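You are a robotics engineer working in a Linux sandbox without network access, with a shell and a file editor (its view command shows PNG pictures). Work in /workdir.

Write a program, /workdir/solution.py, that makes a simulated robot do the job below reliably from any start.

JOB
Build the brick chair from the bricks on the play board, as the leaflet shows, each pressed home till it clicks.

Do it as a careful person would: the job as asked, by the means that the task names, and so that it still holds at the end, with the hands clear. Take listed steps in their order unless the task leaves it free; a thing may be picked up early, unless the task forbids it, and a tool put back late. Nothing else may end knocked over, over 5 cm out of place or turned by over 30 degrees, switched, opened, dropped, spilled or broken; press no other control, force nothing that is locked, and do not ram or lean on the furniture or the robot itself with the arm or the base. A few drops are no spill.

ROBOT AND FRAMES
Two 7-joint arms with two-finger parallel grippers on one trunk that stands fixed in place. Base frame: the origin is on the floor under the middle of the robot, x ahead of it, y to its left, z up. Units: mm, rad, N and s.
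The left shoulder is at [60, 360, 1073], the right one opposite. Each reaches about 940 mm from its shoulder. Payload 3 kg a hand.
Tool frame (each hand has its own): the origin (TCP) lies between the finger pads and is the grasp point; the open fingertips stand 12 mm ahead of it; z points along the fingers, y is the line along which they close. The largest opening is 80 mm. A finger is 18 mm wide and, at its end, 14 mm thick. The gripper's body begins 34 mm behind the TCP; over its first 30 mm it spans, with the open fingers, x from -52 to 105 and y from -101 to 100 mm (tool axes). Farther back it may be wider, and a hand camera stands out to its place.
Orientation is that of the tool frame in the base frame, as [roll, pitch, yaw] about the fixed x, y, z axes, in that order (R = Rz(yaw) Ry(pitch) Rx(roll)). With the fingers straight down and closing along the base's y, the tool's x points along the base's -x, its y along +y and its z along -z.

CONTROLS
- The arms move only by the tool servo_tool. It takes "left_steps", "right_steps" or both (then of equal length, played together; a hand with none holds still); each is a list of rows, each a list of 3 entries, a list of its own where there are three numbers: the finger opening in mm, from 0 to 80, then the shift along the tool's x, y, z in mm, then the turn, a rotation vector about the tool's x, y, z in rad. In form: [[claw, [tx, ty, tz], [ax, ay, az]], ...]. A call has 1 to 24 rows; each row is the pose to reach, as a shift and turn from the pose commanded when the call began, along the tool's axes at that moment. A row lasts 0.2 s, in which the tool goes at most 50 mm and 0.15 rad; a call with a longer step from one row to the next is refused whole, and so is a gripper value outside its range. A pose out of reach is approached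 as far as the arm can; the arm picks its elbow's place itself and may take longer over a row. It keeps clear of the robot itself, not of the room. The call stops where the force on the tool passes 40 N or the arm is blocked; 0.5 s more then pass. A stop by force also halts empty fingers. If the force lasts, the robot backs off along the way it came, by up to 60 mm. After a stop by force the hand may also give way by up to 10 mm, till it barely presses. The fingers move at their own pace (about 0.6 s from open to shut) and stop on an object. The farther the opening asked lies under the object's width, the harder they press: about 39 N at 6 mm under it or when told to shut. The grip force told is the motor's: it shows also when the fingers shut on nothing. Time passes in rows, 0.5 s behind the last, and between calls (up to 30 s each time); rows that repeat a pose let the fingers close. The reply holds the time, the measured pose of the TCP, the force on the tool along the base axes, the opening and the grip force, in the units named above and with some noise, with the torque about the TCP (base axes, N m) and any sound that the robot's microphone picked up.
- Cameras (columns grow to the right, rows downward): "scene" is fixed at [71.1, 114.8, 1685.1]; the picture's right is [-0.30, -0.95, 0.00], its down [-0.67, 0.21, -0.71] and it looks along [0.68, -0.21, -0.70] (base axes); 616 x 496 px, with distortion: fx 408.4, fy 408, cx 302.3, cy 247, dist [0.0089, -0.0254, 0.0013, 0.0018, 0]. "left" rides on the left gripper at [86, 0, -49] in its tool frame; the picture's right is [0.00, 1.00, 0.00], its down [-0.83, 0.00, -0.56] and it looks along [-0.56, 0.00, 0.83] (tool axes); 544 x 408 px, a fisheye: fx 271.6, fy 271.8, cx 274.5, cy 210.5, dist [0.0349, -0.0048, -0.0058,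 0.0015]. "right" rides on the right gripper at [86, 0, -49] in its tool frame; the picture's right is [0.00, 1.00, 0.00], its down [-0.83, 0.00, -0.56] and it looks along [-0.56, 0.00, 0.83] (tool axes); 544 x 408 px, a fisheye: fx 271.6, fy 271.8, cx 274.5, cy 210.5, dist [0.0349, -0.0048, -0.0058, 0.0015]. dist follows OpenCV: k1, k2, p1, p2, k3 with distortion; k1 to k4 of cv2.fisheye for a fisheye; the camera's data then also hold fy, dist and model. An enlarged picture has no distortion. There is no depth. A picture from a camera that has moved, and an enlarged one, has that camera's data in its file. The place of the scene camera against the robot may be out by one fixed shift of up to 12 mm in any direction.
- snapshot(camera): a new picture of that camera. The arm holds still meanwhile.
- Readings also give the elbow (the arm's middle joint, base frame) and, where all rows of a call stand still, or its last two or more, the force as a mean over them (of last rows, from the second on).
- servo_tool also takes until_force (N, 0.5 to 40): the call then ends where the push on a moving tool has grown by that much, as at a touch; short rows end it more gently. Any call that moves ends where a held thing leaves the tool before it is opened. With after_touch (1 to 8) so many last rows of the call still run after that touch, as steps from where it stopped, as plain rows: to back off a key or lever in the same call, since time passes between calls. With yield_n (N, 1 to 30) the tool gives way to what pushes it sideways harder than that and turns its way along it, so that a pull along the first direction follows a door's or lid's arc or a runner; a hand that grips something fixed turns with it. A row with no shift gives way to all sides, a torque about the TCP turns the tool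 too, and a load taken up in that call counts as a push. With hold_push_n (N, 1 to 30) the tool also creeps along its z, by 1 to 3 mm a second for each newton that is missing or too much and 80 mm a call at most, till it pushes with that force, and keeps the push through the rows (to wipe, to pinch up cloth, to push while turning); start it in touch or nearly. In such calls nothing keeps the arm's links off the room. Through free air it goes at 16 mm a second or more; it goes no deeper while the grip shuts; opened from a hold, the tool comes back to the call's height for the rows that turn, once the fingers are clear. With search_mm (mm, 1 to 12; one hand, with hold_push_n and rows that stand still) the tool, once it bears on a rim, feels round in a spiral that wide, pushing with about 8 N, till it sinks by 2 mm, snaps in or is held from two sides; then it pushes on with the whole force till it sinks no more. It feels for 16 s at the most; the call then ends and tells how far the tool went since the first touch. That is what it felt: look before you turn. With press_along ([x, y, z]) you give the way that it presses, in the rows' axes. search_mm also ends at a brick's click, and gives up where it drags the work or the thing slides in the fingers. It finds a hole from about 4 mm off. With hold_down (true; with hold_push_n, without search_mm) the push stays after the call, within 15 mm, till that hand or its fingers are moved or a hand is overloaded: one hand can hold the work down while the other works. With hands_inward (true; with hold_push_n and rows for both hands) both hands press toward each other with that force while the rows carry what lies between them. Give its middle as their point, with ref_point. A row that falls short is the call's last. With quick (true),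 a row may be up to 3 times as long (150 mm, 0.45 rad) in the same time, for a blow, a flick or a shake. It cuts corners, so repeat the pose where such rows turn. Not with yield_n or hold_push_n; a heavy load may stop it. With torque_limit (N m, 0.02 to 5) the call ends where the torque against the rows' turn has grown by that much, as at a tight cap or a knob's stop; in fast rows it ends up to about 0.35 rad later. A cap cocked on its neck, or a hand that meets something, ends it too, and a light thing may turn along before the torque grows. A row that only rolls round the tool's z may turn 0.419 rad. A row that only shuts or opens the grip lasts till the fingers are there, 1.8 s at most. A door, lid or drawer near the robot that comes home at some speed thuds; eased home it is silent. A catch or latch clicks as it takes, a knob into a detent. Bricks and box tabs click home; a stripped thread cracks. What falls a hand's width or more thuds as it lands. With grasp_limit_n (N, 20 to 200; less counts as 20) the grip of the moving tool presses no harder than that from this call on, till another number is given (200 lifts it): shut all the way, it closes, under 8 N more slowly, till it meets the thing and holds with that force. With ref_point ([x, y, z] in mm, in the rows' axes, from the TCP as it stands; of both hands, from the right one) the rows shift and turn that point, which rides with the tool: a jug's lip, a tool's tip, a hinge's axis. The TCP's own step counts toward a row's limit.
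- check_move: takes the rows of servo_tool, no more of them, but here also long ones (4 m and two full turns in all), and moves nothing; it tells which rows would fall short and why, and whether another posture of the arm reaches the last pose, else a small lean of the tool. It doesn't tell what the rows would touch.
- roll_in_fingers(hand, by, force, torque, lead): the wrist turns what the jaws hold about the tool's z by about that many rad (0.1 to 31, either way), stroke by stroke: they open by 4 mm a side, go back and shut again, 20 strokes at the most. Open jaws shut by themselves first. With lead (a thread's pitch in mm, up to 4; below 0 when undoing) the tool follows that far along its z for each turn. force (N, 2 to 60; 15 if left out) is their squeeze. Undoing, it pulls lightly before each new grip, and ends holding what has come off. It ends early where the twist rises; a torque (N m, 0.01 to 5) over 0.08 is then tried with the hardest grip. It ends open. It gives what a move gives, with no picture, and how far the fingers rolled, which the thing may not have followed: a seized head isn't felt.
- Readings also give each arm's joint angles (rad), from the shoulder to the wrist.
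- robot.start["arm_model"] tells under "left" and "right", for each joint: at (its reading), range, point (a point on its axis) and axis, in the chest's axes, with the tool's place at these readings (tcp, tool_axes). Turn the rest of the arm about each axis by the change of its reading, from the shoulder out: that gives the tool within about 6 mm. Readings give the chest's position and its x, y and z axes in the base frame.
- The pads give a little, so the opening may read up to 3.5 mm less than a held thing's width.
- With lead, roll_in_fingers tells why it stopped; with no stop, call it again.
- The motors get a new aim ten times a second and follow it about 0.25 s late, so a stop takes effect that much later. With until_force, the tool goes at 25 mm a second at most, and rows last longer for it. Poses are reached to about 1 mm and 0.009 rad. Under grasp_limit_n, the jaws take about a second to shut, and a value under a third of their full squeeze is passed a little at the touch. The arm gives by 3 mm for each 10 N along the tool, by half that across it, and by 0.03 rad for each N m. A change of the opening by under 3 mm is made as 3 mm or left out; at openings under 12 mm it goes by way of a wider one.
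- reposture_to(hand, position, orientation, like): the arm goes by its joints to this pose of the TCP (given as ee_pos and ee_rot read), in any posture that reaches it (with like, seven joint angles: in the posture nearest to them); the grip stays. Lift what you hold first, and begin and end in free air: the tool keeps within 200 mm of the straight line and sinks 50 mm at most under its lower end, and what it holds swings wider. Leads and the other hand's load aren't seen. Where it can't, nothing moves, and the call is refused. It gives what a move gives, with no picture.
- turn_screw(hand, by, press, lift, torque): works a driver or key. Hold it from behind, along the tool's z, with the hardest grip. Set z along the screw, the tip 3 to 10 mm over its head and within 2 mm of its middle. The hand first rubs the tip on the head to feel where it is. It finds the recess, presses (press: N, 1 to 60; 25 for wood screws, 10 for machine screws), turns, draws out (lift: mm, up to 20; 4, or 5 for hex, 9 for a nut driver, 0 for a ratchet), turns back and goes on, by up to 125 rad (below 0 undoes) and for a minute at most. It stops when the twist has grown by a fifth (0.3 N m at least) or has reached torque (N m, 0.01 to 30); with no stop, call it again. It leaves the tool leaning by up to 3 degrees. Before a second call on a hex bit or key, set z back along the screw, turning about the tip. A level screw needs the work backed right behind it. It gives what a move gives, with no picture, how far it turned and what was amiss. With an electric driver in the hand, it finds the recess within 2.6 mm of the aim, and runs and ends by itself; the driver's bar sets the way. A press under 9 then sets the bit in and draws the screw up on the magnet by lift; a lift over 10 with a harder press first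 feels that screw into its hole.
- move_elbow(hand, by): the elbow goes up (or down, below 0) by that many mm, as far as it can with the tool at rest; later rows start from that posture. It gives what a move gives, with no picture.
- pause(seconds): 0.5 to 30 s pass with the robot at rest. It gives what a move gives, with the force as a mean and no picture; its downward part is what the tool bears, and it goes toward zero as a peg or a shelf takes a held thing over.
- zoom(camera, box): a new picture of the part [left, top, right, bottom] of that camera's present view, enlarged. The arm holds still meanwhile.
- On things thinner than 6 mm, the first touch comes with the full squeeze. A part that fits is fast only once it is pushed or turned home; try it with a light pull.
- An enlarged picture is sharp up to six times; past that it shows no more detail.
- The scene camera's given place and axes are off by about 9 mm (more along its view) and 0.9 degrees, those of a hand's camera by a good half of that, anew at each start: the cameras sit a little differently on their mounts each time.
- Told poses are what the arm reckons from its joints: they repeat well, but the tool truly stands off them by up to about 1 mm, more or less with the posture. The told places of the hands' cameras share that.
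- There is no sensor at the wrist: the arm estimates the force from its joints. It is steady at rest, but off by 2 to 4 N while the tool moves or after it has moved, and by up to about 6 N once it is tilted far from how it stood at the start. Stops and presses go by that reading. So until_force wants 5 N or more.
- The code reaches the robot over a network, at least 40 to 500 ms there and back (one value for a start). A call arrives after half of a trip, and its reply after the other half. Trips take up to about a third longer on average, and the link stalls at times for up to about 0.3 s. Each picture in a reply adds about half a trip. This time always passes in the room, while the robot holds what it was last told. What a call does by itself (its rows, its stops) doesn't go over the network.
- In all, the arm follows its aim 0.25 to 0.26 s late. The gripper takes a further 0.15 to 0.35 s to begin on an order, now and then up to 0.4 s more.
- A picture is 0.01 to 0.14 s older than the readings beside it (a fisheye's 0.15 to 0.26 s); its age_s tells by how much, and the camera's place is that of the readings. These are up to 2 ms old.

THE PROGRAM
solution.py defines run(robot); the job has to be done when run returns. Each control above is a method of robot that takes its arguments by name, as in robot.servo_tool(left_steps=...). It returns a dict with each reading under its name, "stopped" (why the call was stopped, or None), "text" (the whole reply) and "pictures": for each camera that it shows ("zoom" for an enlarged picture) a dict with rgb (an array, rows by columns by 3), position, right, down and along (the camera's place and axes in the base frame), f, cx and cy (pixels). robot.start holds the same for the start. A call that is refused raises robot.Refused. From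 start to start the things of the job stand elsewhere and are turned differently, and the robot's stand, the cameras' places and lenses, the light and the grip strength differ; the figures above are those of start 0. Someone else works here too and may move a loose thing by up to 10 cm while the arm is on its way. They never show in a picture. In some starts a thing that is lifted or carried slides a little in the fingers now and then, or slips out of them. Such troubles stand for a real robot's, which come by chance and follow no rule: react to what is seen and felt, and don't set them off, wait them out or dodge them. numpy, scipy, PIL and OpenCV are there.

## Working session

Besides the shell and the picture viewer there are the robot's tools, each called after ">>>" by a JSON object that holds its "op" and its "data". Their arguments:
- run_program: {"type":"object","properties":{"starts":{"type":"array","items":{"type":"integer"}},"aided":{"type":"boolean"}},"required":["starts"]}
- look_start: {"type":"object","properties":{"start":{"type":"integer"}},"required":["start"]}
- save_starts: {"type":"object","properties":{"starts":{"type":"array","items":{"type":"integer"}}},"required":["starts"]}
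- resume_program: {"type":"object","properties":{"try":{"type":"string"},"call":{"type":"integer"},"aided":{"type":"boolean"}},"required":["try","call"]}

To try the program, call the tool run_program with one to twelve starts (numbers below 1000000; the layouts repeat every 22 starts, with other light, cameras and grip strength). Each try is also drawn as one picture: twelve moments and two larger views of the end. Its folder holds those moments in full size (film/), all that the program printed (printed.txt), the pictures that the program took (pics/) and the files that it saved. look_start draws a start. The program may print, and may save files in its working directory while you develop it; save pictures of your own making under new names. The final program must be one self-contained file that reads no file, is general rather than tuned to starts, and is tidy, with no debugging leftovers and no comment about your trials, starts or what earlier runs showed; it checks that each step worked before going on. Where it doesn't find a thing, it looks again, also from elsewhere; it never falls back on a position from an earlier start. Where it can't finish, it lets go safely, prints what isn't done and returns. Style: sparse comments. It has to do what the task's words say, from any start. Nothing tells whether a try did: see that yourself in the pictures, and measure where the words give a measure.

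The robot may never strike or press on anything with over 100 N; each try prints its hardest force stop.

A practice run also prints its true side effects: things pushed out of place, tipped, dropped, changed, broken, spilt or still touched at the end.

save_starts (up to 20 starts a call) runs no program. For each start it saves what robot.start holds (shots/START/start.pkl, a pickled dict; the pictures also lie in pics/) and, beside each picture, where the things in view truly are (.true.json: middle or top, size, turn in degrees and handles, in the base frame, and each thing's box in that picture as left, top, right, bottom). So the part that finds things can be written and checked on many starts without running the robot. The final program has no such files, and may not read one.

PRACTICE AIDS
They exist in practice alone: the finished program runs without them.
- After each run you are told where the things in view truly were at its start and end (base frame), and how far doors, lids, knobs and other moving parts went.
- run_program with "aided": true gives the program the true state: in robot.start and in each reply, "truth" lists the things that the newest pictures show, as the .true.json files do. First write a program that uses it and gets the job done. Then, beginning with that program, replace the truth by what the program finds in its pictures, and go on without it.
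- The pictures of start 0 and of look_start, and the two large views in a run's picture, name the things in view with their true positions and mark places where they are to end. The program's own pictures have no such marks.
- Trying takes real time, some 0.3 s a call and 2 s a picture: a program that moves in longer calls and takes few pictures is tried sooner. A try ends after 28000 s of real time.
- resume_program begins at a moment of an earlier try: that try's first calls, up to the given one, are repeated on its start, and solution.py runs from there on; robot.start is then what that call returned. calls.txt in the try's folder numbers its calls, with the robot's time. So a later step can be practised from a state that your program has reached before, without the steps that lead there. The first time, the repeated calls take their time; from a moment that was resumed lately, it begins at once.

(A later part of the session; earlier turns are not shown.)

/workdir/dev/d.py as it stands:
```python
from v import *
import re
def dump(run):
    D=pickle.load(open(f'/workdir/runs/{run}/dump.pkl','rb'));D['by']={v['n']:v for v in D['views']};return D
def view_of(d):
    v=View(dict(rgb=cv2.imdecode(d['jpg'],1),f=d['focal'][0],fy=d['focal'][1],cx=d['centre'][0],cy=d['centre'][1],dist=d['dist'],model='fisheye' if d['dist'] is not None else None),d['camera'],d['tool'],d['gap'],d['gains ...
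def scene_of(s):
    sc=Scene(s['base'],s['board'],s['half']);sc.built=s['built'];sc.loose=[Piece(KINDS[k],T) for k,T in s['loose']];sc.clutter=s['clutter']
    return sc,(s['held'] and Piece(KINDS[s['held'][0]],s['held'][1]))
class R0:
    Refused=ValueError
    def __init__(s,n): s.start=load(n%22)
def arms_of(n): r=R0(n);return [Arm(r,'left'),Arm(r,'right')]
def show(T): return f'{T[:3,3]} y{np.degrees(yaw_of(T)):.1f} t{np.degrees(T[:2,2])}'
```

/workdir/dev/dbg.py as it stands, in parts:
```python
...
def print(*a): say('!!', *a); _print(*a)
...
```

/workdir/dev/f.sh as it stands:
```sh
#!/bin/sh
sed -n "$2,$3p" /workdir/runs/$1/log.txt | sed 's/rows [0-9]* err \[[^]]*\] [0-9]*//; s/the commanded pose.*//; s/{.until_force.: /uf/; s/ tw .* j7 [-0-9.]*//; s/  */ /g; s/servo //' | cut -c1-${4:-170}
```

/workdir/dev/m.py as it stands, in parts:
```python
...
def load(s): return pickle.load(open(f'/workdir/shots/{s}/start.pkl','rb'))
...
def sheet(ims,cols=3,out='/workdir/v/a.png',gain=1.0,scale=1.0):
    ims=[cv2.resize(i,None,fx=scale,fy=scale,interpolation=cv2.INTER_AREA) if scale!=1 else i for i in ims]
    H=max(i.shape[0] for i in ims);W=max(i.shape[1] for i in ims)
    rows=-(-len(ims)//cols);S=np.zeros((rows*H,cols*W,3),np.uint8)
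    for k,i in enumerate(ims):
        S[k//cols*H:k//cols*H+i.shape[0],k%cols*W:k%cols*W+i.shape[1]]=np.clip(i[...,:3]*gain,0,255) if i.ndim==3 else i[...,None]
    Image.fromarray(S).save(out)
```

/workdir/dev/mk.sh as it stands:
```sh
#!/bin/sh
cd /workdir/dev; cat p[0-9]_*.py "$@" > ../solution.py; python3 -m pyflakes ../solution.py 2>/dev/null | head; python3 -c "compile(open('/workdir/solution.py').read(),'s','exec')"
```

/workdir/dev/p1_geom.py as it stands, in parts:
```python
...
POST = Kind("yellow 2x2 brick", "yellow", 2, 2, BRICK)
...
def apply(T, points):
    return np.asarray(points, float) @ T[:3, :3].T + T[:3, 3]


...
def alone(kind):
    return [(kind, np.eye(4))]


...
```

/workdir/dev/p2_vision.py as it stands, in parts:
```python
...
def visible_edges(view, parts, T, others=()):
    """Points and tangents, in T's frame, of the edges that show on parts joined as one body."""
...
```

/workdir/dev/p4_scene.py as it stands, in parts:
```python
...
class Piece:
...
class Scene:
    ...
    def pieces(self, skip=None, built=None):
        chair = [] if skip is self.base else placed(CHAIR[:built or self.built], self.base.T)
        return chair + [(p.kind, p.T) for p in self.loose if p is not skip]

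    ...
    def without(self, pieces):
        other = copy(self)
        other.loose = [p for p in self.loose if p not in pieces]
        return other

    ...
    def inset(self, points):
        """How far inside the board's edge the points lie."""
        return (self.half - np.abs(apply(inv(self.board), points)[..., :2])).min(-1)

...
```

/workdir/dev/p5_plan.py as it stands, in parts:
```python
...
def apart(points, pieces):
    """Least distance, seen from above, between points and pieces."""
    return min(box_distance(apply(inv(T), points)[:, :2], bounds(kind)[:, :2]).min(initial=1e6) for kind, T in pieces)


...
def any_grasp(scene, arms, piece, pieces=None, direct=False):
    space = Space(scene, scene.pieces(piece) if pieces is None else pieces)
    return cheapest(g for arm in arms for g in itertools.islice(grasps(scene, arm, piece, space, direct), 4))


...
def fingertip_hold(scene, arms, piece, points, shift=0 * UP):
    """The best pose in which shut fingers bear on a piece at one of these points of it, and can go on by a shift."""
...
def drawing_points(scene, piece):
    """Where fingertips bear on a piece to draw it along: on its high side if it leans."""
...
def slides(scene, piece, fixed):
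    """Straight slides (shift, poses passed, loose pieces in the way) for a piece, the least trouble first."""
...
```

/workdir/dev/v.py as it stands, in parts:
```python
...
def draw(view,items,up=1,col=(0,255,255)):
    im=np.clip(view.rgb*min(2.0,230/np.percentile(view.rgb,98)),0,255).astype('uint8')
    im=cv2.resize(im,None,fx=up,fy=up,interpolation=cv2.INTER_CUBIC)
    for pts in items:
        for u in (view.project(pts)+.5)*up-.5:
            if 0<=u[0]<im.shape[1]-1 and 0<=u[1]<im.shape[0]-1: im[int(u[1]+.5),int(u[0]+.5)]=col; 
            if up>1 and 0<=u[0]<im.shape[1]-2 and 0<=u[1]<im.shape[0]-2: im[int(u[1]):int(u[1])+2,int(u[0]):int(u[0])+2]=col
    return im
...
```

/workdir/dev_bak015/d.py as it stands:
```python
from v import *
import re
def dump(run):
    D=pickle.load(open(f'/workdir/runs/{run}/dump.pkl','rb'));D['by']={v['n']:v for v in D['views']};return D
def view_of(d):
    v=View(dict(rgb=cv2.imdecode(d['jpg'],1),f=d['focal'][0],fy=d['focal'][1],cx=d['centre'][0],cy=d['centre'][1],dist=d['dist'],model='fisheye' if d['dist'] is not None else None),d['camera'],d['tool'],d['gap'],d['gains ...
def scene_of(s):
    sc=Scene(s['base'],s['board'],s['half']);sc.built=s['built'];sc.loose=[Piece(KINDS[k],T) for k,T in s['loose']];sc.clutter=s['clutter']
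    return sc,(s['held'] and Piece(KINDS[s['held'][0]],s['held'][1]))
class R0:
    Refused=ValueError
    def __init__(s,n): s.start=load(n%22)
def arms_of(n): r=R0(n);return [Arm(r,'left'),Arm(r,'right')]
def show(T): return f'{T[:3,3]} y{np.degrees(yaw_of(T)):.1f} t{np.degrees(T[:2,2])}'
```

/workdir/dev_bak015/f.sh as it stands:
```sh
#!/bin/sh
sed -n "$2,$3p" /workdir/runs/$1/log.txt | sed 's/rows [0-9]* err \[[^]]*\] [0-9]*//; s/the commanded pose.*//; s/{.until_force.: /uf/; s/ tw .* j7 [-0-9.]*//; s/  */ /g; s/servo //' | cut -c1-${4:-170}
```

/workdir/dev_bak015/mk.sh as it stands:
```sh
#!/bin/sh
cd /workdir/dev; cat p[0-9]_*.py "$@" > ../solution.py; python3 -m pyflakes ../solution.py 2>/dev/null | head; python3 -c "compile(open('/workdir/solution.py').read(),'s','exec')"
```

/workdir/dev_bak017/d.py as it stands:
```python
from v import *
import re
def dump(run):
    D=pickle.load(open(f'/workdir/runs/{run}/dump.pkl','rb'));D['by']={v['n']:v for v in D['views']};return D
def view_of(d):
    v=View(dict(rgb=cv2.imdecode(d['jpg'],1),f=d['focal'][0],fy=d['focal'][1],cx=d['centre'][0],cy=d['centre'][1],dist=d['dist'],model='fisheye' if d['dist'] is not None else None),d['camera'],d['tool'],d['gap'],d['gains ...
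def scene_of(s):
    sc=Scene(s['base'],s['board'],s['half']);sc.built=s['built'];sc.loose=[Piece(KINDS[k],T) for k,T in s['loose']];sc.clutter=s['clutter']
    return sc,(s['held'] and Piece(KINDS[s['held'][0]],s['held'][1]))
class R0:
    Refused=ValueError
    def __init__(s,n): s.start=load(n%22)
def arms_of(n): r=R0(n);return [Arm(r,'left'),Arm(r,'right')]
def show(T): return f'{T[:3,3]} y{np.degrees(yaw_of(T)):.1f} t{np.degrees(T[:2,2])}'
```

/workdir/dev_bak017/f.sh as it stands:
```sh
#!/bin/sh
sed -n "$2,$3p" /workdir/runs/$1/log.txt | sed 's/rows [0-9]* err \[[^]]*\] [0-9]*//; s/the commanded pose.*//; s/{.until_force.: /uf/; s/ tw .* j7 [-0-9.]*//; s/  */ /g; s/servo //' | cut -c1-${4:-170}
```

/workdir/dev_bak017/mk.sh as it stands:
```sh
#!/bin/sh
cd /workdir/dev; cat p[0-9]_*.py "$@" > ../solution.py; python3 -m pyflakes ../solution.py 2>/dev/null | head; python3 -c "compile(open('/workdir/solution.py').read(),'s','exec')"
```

View /workdir/v/a.png

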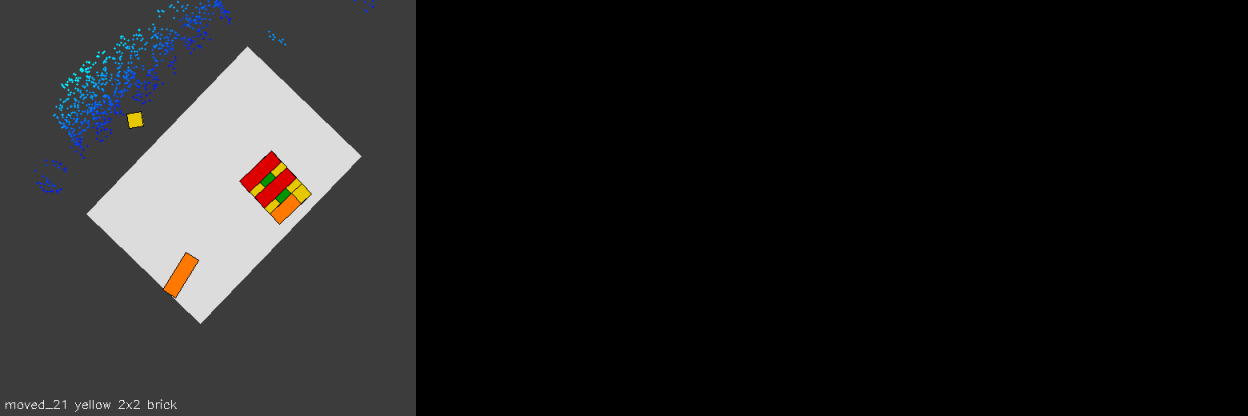

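```bash
cd /workdir/dev; ./f.sh 019_start101 222 275 210; grep -n "> pick.*red 2x6" /workdir/runs/019_start101/log.txt | cut -c1-200
```

```text
 #225 l t247.5 [738.5 -90.3 818.6] F[-0.9 0.5 11.1] g30.8 REL [-0.81 0.33 0.83] rot [-3. 1. 0.] click 
PRESS 4 0.8 14
> finish_part [built 4, cpu 35] 
 #226 l t248.5 [738.1 -90.2 818.6] F[ 0. -0.2 2.5] g30.8 
 #227 l t249.6 [738.1 -90.1 817.2] F[-1.1 -0.3 -1.1] g35.8 
 #228 l t251.2 [737.5 -90.3 865.5] F[-1.6 1. -1.1] g35.8 
 fit #230 locate green base plate+4 w10 s=0.62 [ 726.05 -147.31 789.81] y42.8 t[ 0.27 -0.21] d[-0.46 0.81 0.4 ]
 fit #230 astray brown 2x2 brick+0 w4 s=0.71 [739.56 -91.29 796.46] y42.6 t[-0.04 0.2 ] d[ 0.03 -0.06 0.11]
ASTRAY 4 [0.3 0. ]
> clear_away [built 5, cpu 36] red 2x6 plate [451.56 -18.15 785.31] y128.2 t[-23.07 -16.33]
> slide [built 5, cpu 38] red 2x6 plate [451.56 -18.15 785.31] y128.2 t[-23.07 -16.33] 
 #232 l t259.0 [453.1 -16.5 861.5] F[-0.4 -0.1 -0.3] g49.8 
 fit #234 locate red 2x6 plate+0 w10 s=0.85 [449.44 -21.25 784.85] y128.1 t[-14.08 -11.13] d[-2.12 -3.1 -0.46]
 #236 l t262.1 [452.5 -19.1 839.7] F[-0.9 -1.8 0.1] g0.0 
 #237 l t263.5 [452.8 -19. 817.1] F[ 0.7 -0.4 0.7] g0.0 
 #238 l t265.5 [453.5 -19.7 810.8] F[ 1. -0.1 1.5] g0.0 uf6} stopped in row 7 (left hand): the force on the tool changed by as much as was asked; 
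 #239 l t267.1 [478.7 -8.4 811.9] F[-2.2 -0.7 3.7] g10.0 {'hold_push_n': 8, 'press_along': [-0.0019999986666670707, 0.007592565454140157, 0.9999691760025194]} stopped in row 5 (left hand): the force on the tool
 #240 l t268.2 [478.4 -9.4 826.5] F[-0.1 0.2 0.4] g0.0 
 #241 l t269.8 [477.6 -10.3 876.5] F[-0.8 -0.8 2.2] g60.2 
 fit #243 locate red 2x6 plate+0 w10 s=0.17 [464.31 -18.54 786.84] y127.8 t[-12.98 -10.48] d[-10.78 -7.93 1.99]
 fit #243 locate red 2x6 plate+0 w24 s=0.83 [458.38 -24.19 785.31] y136.3 t[-13.51 -14.32] d[-16.72 -13.58 0.46]
> clear_away [built 5, cpu 41] red 2x6 plate [458.38 -24.19 785.31] y136.3 t[-13.51 -14.32]
> pick [built 5, cpu 41] G(red 2x6 plate [458.38 -24.19 785.31] y136.3 t[-13.51 -14.32] left cost 23 open 46 direct False lean [ 8.41 -7.84] spare 246) 
 #245 l t274.4 [457.1 -26.6 848.5] F[ 0.2 -0.2 0.5] g50.2 
 fit #247 locate red 2x6 plate+0 w10 s=0.83 [459.6 -24.11 785.63] y136.2 t[-13.45 -14.22] d[1.22 0.08 0.32]
 #249 l t276.8 [457.3 -26.4 827.9] F[-1.9 -0.5 0.6] g46.2 
 #250 l t278.9 [457.6 -25.8 799.7] F[-1.4 3.3 4.5] g46.0 uf9} 
 #251 l t280.1 [456.9 -26.6 798.7] F[-0.8 0.4 3. ] g30.8 
 #252 l t281.4 [456.8 -26.5 838.4] F[0. 0.2 0.8] g30.8 
 fit #254 measure_held red 2x6 plate+0 w4 s=0.38 [459.66 -24.97 824.93] y-43.7 t[-7.87 -8.55] d[ 1.03 -0.69 0.2 ]
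 fit #254 measure_held red 2x6 plate+0 w20 s=0.35 [459.36 -24.63 824.72] y-43.5 t[-7. -8.83] d[ 0.73 -0.35 -0.02]
> lay_down [built 5, cpu 41]
 #256 l t286.9 [552.5 1.2 837. ] F[ 0.2 0. -0.1] g30.8 
 fit #258 measure_held red 2x6 plate+0 w4 s=0.36 [552.64 1.11 823.39] y-119.9 t[-0.04 0.25] d[-0.17 -0.82 0.08]
 fit #258 measure_held red 2x6 plate+0 w20 s=0.40 [564.76 2.06 844.28] y-119.9 t[-15.99 -27.74] d[11.94 0.13 20.97]
 #259 l t289.5 [552.7 1. 817.6] F[ 0.1 -0.6 0. ] g30.8 
 #260 l t291.4 [552.9 1.1 804.8] F[-0.3 -0.6 0.8] g30.8 uf6} stopped in row 7 (left hand): the force on the tool changed by as much as was asked; 
 #261 l t292.6 [552.9 1. 804.7] F[-0.4 -0.6 0.9] g40.8 
 #262 l t294.1 [552.7 0.9 854.3] F[-1.8 0.2 1.3] g40.8 
 fit #264 locate red 2x6 plate+0 w10 s=0.85 [552.12 2. 788.64] y-119.9 t[-0.03 -0.11] d[-0.18 1.43 0.42]
> pick [built 5, cpu 43] G(yellow 2x8 brick [ 795.12 -292.9 789.11] y41.5 t[-0.08 0.39] right cost 11 open 46 direct True lean [-0.39 -0.08] spare 66) 
 #266 l t300.2 [ 330.5 480.6 1178.5] F[-1. -1. 0.2] g40.8 
 #268 r t304.2 [ 794.5 -292.3 856.6] F[-1.8 -2.3 -1.2] g50.0 
 fit #270 locate yellow 2x8 brick+0 w10 s=0.87 [ 795.81 -291.57 789.29] y41.4 t[0.2 0.19] d[0.69 1.33 0.18]
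 #272 r t306.6 [ 795.5 -291.1 837.7] F[ 0.9 -0.5 -0.9] g46.0 
 #273 r t308.3 [ 796.2 -291.5 824.6] F[-0.6 -1.6 -0.1] g46.0 uf9} stopped in row 6 (right hand): the force on the tool changed by as much as was asked; 
 #274 r t309.1 [ 796.1 -291.5 824.7] F[-0.8 -1.7 0.1] g46.0 
 #275 r t310.6 [ 795.9 -291.6 874.1] F[-1.3 0.5 0.4] g46.0 
!! Trying again: the fingers did not get round the yellow 2x8 brick
> search [built 5, cpu 43]
 #276 r t311.6 [ 795.9 -291.5 874.3] F[-1.2 0.4 0.3] g46.0 
 #278 r t313.2 [ 745.7 -296.7 1012.8] F[-0.6 -2.5 -0.5] g80.0 
 fit #281 locate green base plate+4 w10 s=0.74 [ 724.75 -145.02 789.28] y42.8 t[0.35 0.13] d[-1.3 2.29 -0.53]
 fit #282 upright_fits yellow 2x8 brick+0 w57 s=0.53 [ 746.08 -207.69 788.41] y116.6 t[ 0.03 -0.02] d[-19.84 42.56 -1.81]
244:> pick [built 5, cpu 41] G(red 2x6 plate [458.38 -24.19 785.31] y136.3 t[-13.51 -14.32] left cost 23 open 46 direct False lean [ 8.41 -7.84] spare 246)  
368:> pick [built 7, cpu 53] G(red 2x6 plate [552.12   2.   788.64] y-119.9 t[-0.03 -0.11] right cost 17 open 38 direct True lean [ 0.11 -0.03] spare 192) 
400:> pick [built 8, cpu 56] G(red 2x6 plate [755.43  84.49 788.71] y131.2 t[ 0.42 -0.47] left cost 52 open 38 direct True lean [-12.46 -10.9 ] spare 103) 
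419:> pick [built 8, cpu 62] G(red 2x6 plate [757.03  81.78 789.4 ] y131.0 t[-0.13 -0.26] left cost 16 open 46 direct False lean [ 0.26 -0.13] spare 83)  
436:> pick [built 8, cpu 63] G(red 2x6 plate [742.32  69.43 788.74] y-59.4 t[-0.08 -0.22] left cost 52 open 46 direct True lean [15.01  8.68] spare 9) 
453:> pick [built 8, cpu 65] G(red 2x6 plate [709.86  78.96 788.99] y-59.3 t[-0.29 -0.34] right cost 21 open 46 direct True lean [ 0.34 -0.29] spare 21) 
```

```bash
cd /workdir/dev; export OMP_NUM_THREADS=1; cat > t39.py <<'EOF'
from d import *
n,st=pickle.load(open('/tmp/fail_moved_21.pkl','rb'));sc,_=scene_of(st);A=arms_of(n)
p=[p for p in sc.loose if p.kind is POST][0]
pts=drawing_points(sc,p);print('hold',fingertip_hold(sc,A,p,pts) is not None,'inset',sc.inset(p.T[:3,3]), 'clutter',apart(sc.clutter[sc.clutter[:,2]<830],[(p.kind,p.T)]))
for shift,swept,bl in slides(sc,p,[sc.base]):
    g=any_grasp(sc.without([p]),A,Piece(p.kind,swept[-1][1]));h=fingertip_hold(sc,A,p,pts,shift)
    print(shift,g and round(g.cost),h and round(h.cost))
EOF
python3 t39.py
```

```text
hold False inset -66.13557422151456 clutter 8.602856184819293
[-10.8  10.4   0. ] None None
[ 10.8 -10.4   0. ] None None
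[-21.61  20.81   0.  ] None None
```

```bash
cd /workdir/dev; ./f.sh 019_start101 275 300 170; ./f.sh 019_start101 400 418 170; cat > t40.py <<'EOF'
from d import *
run=sys.argv[1];D=dump(run);ims=[]
for n in map(int,sys.argv[3:]):
    d=D['by'][n];v=view_of(d);print(n,[(t['name'][:3],t['centre'],t['yaw'],t['tilt']) for t in d['truth'] or [] if sys.argv[2] in t['name']])
    sc,h=scene_of(d['state']);ims.append(draw(v,[apply(T,visible_edges(v,alone(k),T)[0]) for k,T in sc.pieces()+([(h.kind,v.tool@h.T)] if h else [])]))
sheet(ims,min(3,len(ims)),scale=0.8)
EOF
python3 t40.py 019_start101 eight 270 279 282
```

```text
 fit #282 upright_fits yellow 2x8 brick+0 w57 s=0.53 [ 746.08 -207.69 788.41] y116.6 t[ 0.03 -0.02] d[-19.84 42.56 -1.81]
 fit #282 upright_fits yellow 2x2 brick+0 w14 s=0.91 [ 767.43 -250.68 788.65] y26.6 t[ 0.08 -0.03] d[ 1.52 -0.43 -1.57]
> clear_away [built 5, cpu 45] yellow 2x8 brick [ 795.81 -291.57 789.29] y41.4 t[0.2 0.19]
> pick [built 5, cpu 45] G(yellow 2x8 brick [ 795.81 -291.57 789.29] y41.4 t[0.2 0.19] right cost 23 open 46 direct False lean [-0.19 0.2 ] spare 104) 
 #284 r t318.4 [ 758.2 -324.6 857.5] F[ 0. -3.3 0.4] g50.0 
 fit #286 locate yellow 2x8 brick+0 w10 s=0.87 [ 795.65 -291.25 789.06] y41.4 t[0.26 0.21] d[-0.16 0.32 -0.22]
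 #288 r t320.7 [ 758.4 -324.5 838. ] F[-1.9 0.7 -1.6] g46.0 
 #289 r t322.8 [ 758.2 -324.2 807.7] F[ 0.3 -0.9 -0.7] g46.0 uf9} 
 #290 r t324.5 [ 758.2 -324.2 807.9] F[-0.5 1.1 -0.8] g31.0 
 #291 r t325.8 [ 758.3 -324.5 847.8] F[ 1.2 -2.6 1.8] g31.0 
 fit #293 measure_held yellow 2x8 brick+0 w4 s=0.83 [ 796.32 -290.71 828.58] y41.2 t[0.49 0.07] d[ 0.68 0.59 -0.06]
> lay_down [built 5, cpu 46]
 #295 r t331.9 [757.5 -29.1 841.7] F[ 1.7 0.4 -1.6] g31.0 
 fit #297 measure_held yellow 2x8 brick+0 w4 s=0.84 [731.78 14.34 823.22] y119.8 t[0.35 0.17] d[-0.12 0.1 -0.1 ]
 #298 r t334.3 [757.2 -29.5 821.9] F[ 0.3 -0.9 -0.5] g31.0 
 #299 r t336.6 [757.9 -29.5 808. ] F[-1.2 -3.8 0.2] g31.0 uf6} stopped in row 7 (right hand): the force on the tool changed by as much as was asked; 
 #300 r t337.8 [757.9 -29.5 808. ] F[-1.3 -3.7 0. ] g41.0 
 #301 r t339.3 [757.9 -28.9 857.9] F[ 1.5 -1.5 -2. ] g41.0 
 fit #303 locate yellow 2x8 brick+0 w10 s=0.87 [732.85 13.92 788.94] y119.7 t[-0.19 0.2 ] d[ 0.48 -0.79 0.72]
> pick [built 5, cpu 47] G(yellow 2x8 brick [732.85 13.92 788.94] y119.7 t[-0.19 0.2 ] right cost 3 open 46 direct True lean [-0.2 -0.19] spare 35) 
 #305 r t342.6 [732.9 13.9 857.7] F[-1.2 -3. -0.3] g50.0 
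 fit #307 locate yellow 2x8 brick+0 w10 s=0.86 [732.99 13.78 789.41] y119.7 t[-0.3 0.13] d[ 0.14 -0.14 0.47]
 #309 r t345.5 [732.9 13.4 837.4] F[-2. -0.2 0.2] g46.0 
 #310 r t347.7 [732.7 13.8 807.4] F[ 0.7 -1.1 -0.6] g46.0 uf9} 
 #311 r t349.3 [732.7 13.8 807.2] F[ 0.8 -1.2 -0.6] g31.0 
 #312 r t350.6 [732.6 13.9 847.3] F[ 0.5 -2.3 -1.9] g31.0 
> pick [built 8, cpu 56] G(red 2x6 plate [755.43 84.49 788.71] y131.2 t[ 0.42 -0.47] left cost 52 open 38 direct True lean [-12.46 -10.9 ] spare 103) 
 #414 r t457.0 [ 330.7 -479.1 1180.1] F[-0.7 -1.4 -0.9] g35.8 
 #416 l t461.4 [753.2 84.8 852.1] F[-0.3 -0.6 1.2] g49.8 
 fit #418 locate red 2x6 plate+0 w10 s=0.84 [757.03 81.78 789.4 ] y131.0 t[-0.13 -0.26] d[ 1.6 -2.71 0.7 ]
 #420 l t464.3 [755.5 83.1 833.9] F[-0.8 -1. 0.4] g37.8 
 #421 l t466.2 [756.8 83.2 819.9] F[-0.2 0.9 0.9] g38.0 uf9} stopped in row 6 (left hand): the force on the tool changed by as much as was asked; 
 #422 l t466.9 [755.8 83.2 820.1] F[-1. 1.4 -0.3] g37.8 
 #423 l t468.5 [755.4 83. 869.9] F[-0.7 1.7 0.6] g37.8 
!! Trying again: the fingers did not get round the red 2x6 plate
> search [built 8, cpu 56]
 #424 l t469.6 [755.3 83.1 890.1] F[ 1. 0.8 -0.6] g37.8 
 #426 l t472.0 [ 710.5 100.8 1006.3] F[ 0. -0.6 0.4] g79.5 
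 fit #429 locate green base plate+7 w10 s=0.69 [ 729.4 -144.97 788.6 ] y42.5 t[0.33 0.01] d[ 2.56 -0.98 -0.78]
 #431 l t478.3 [ 328.7 478. 1180.1] F[-0.2 -0.8 0.9] g79.5 
 #433 r t482.3 [ 777. -143.8 1053.9] F[-0.6 -3. -0.2] g79.5 
 #436 r t484.8 [ 586.2 30.1 1062.6] F[ 0.5 0.2 -1. ] g79.5 
 fit #438 upright_fits yellow 2x8 brick+0 w55 s=0.30 [ 643.07 -229.8 778.86] y148.5 t[0.18 0.26] d[-34.62 23.24 -2.36]
 fit #438 upright_fits yellow 2x2 brick+0 w17 s=0.88 [ 684.32 -255.21 778.49] y58.5 t[0.01 0.36] d[ 6.63 -2.17 -2.73]
> clear_away [built 8, cpu 60] red 2x6 plate [757.03 81.78 789.4 ] y131.0 t[-0.13 -0.26]
270 [('yel', [795.0, -293.0, 801.0], 41.0, 0), ('yel', [622.0, 105.0, 801.0], -46.0, 0)]
279 [('yel', [795.0, -293.0, 801.0], 41.0, 0), ('yel', [622.0, 105.0, 801.0], -46.0, 0)]
282 [('yel', [795.0, -293.0, 801.0], 41.0, 0), ('yel', [622.0, 105.0, 801.0], -46.0, 0)]
```

View /workdir/v/a.png

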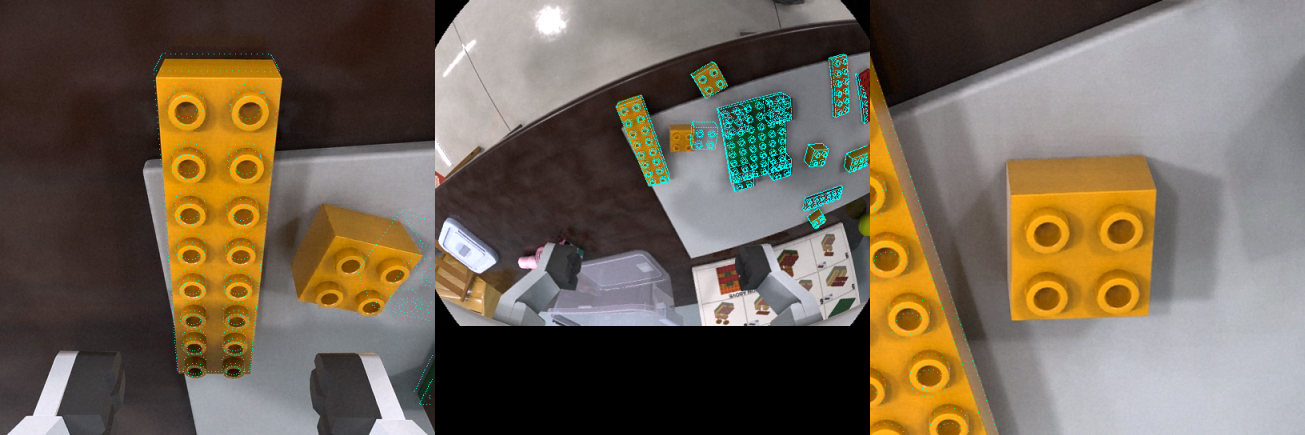

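```bash
cd /workdir/dev; ./mk.sh dbg.py; rm -rf /workdir/dev_bak020; mkdir /workdir/dev_bak020; cp p[0-9]_*.py dbg.py /workdir/dev_bak020/
```

```text
(no output)
```

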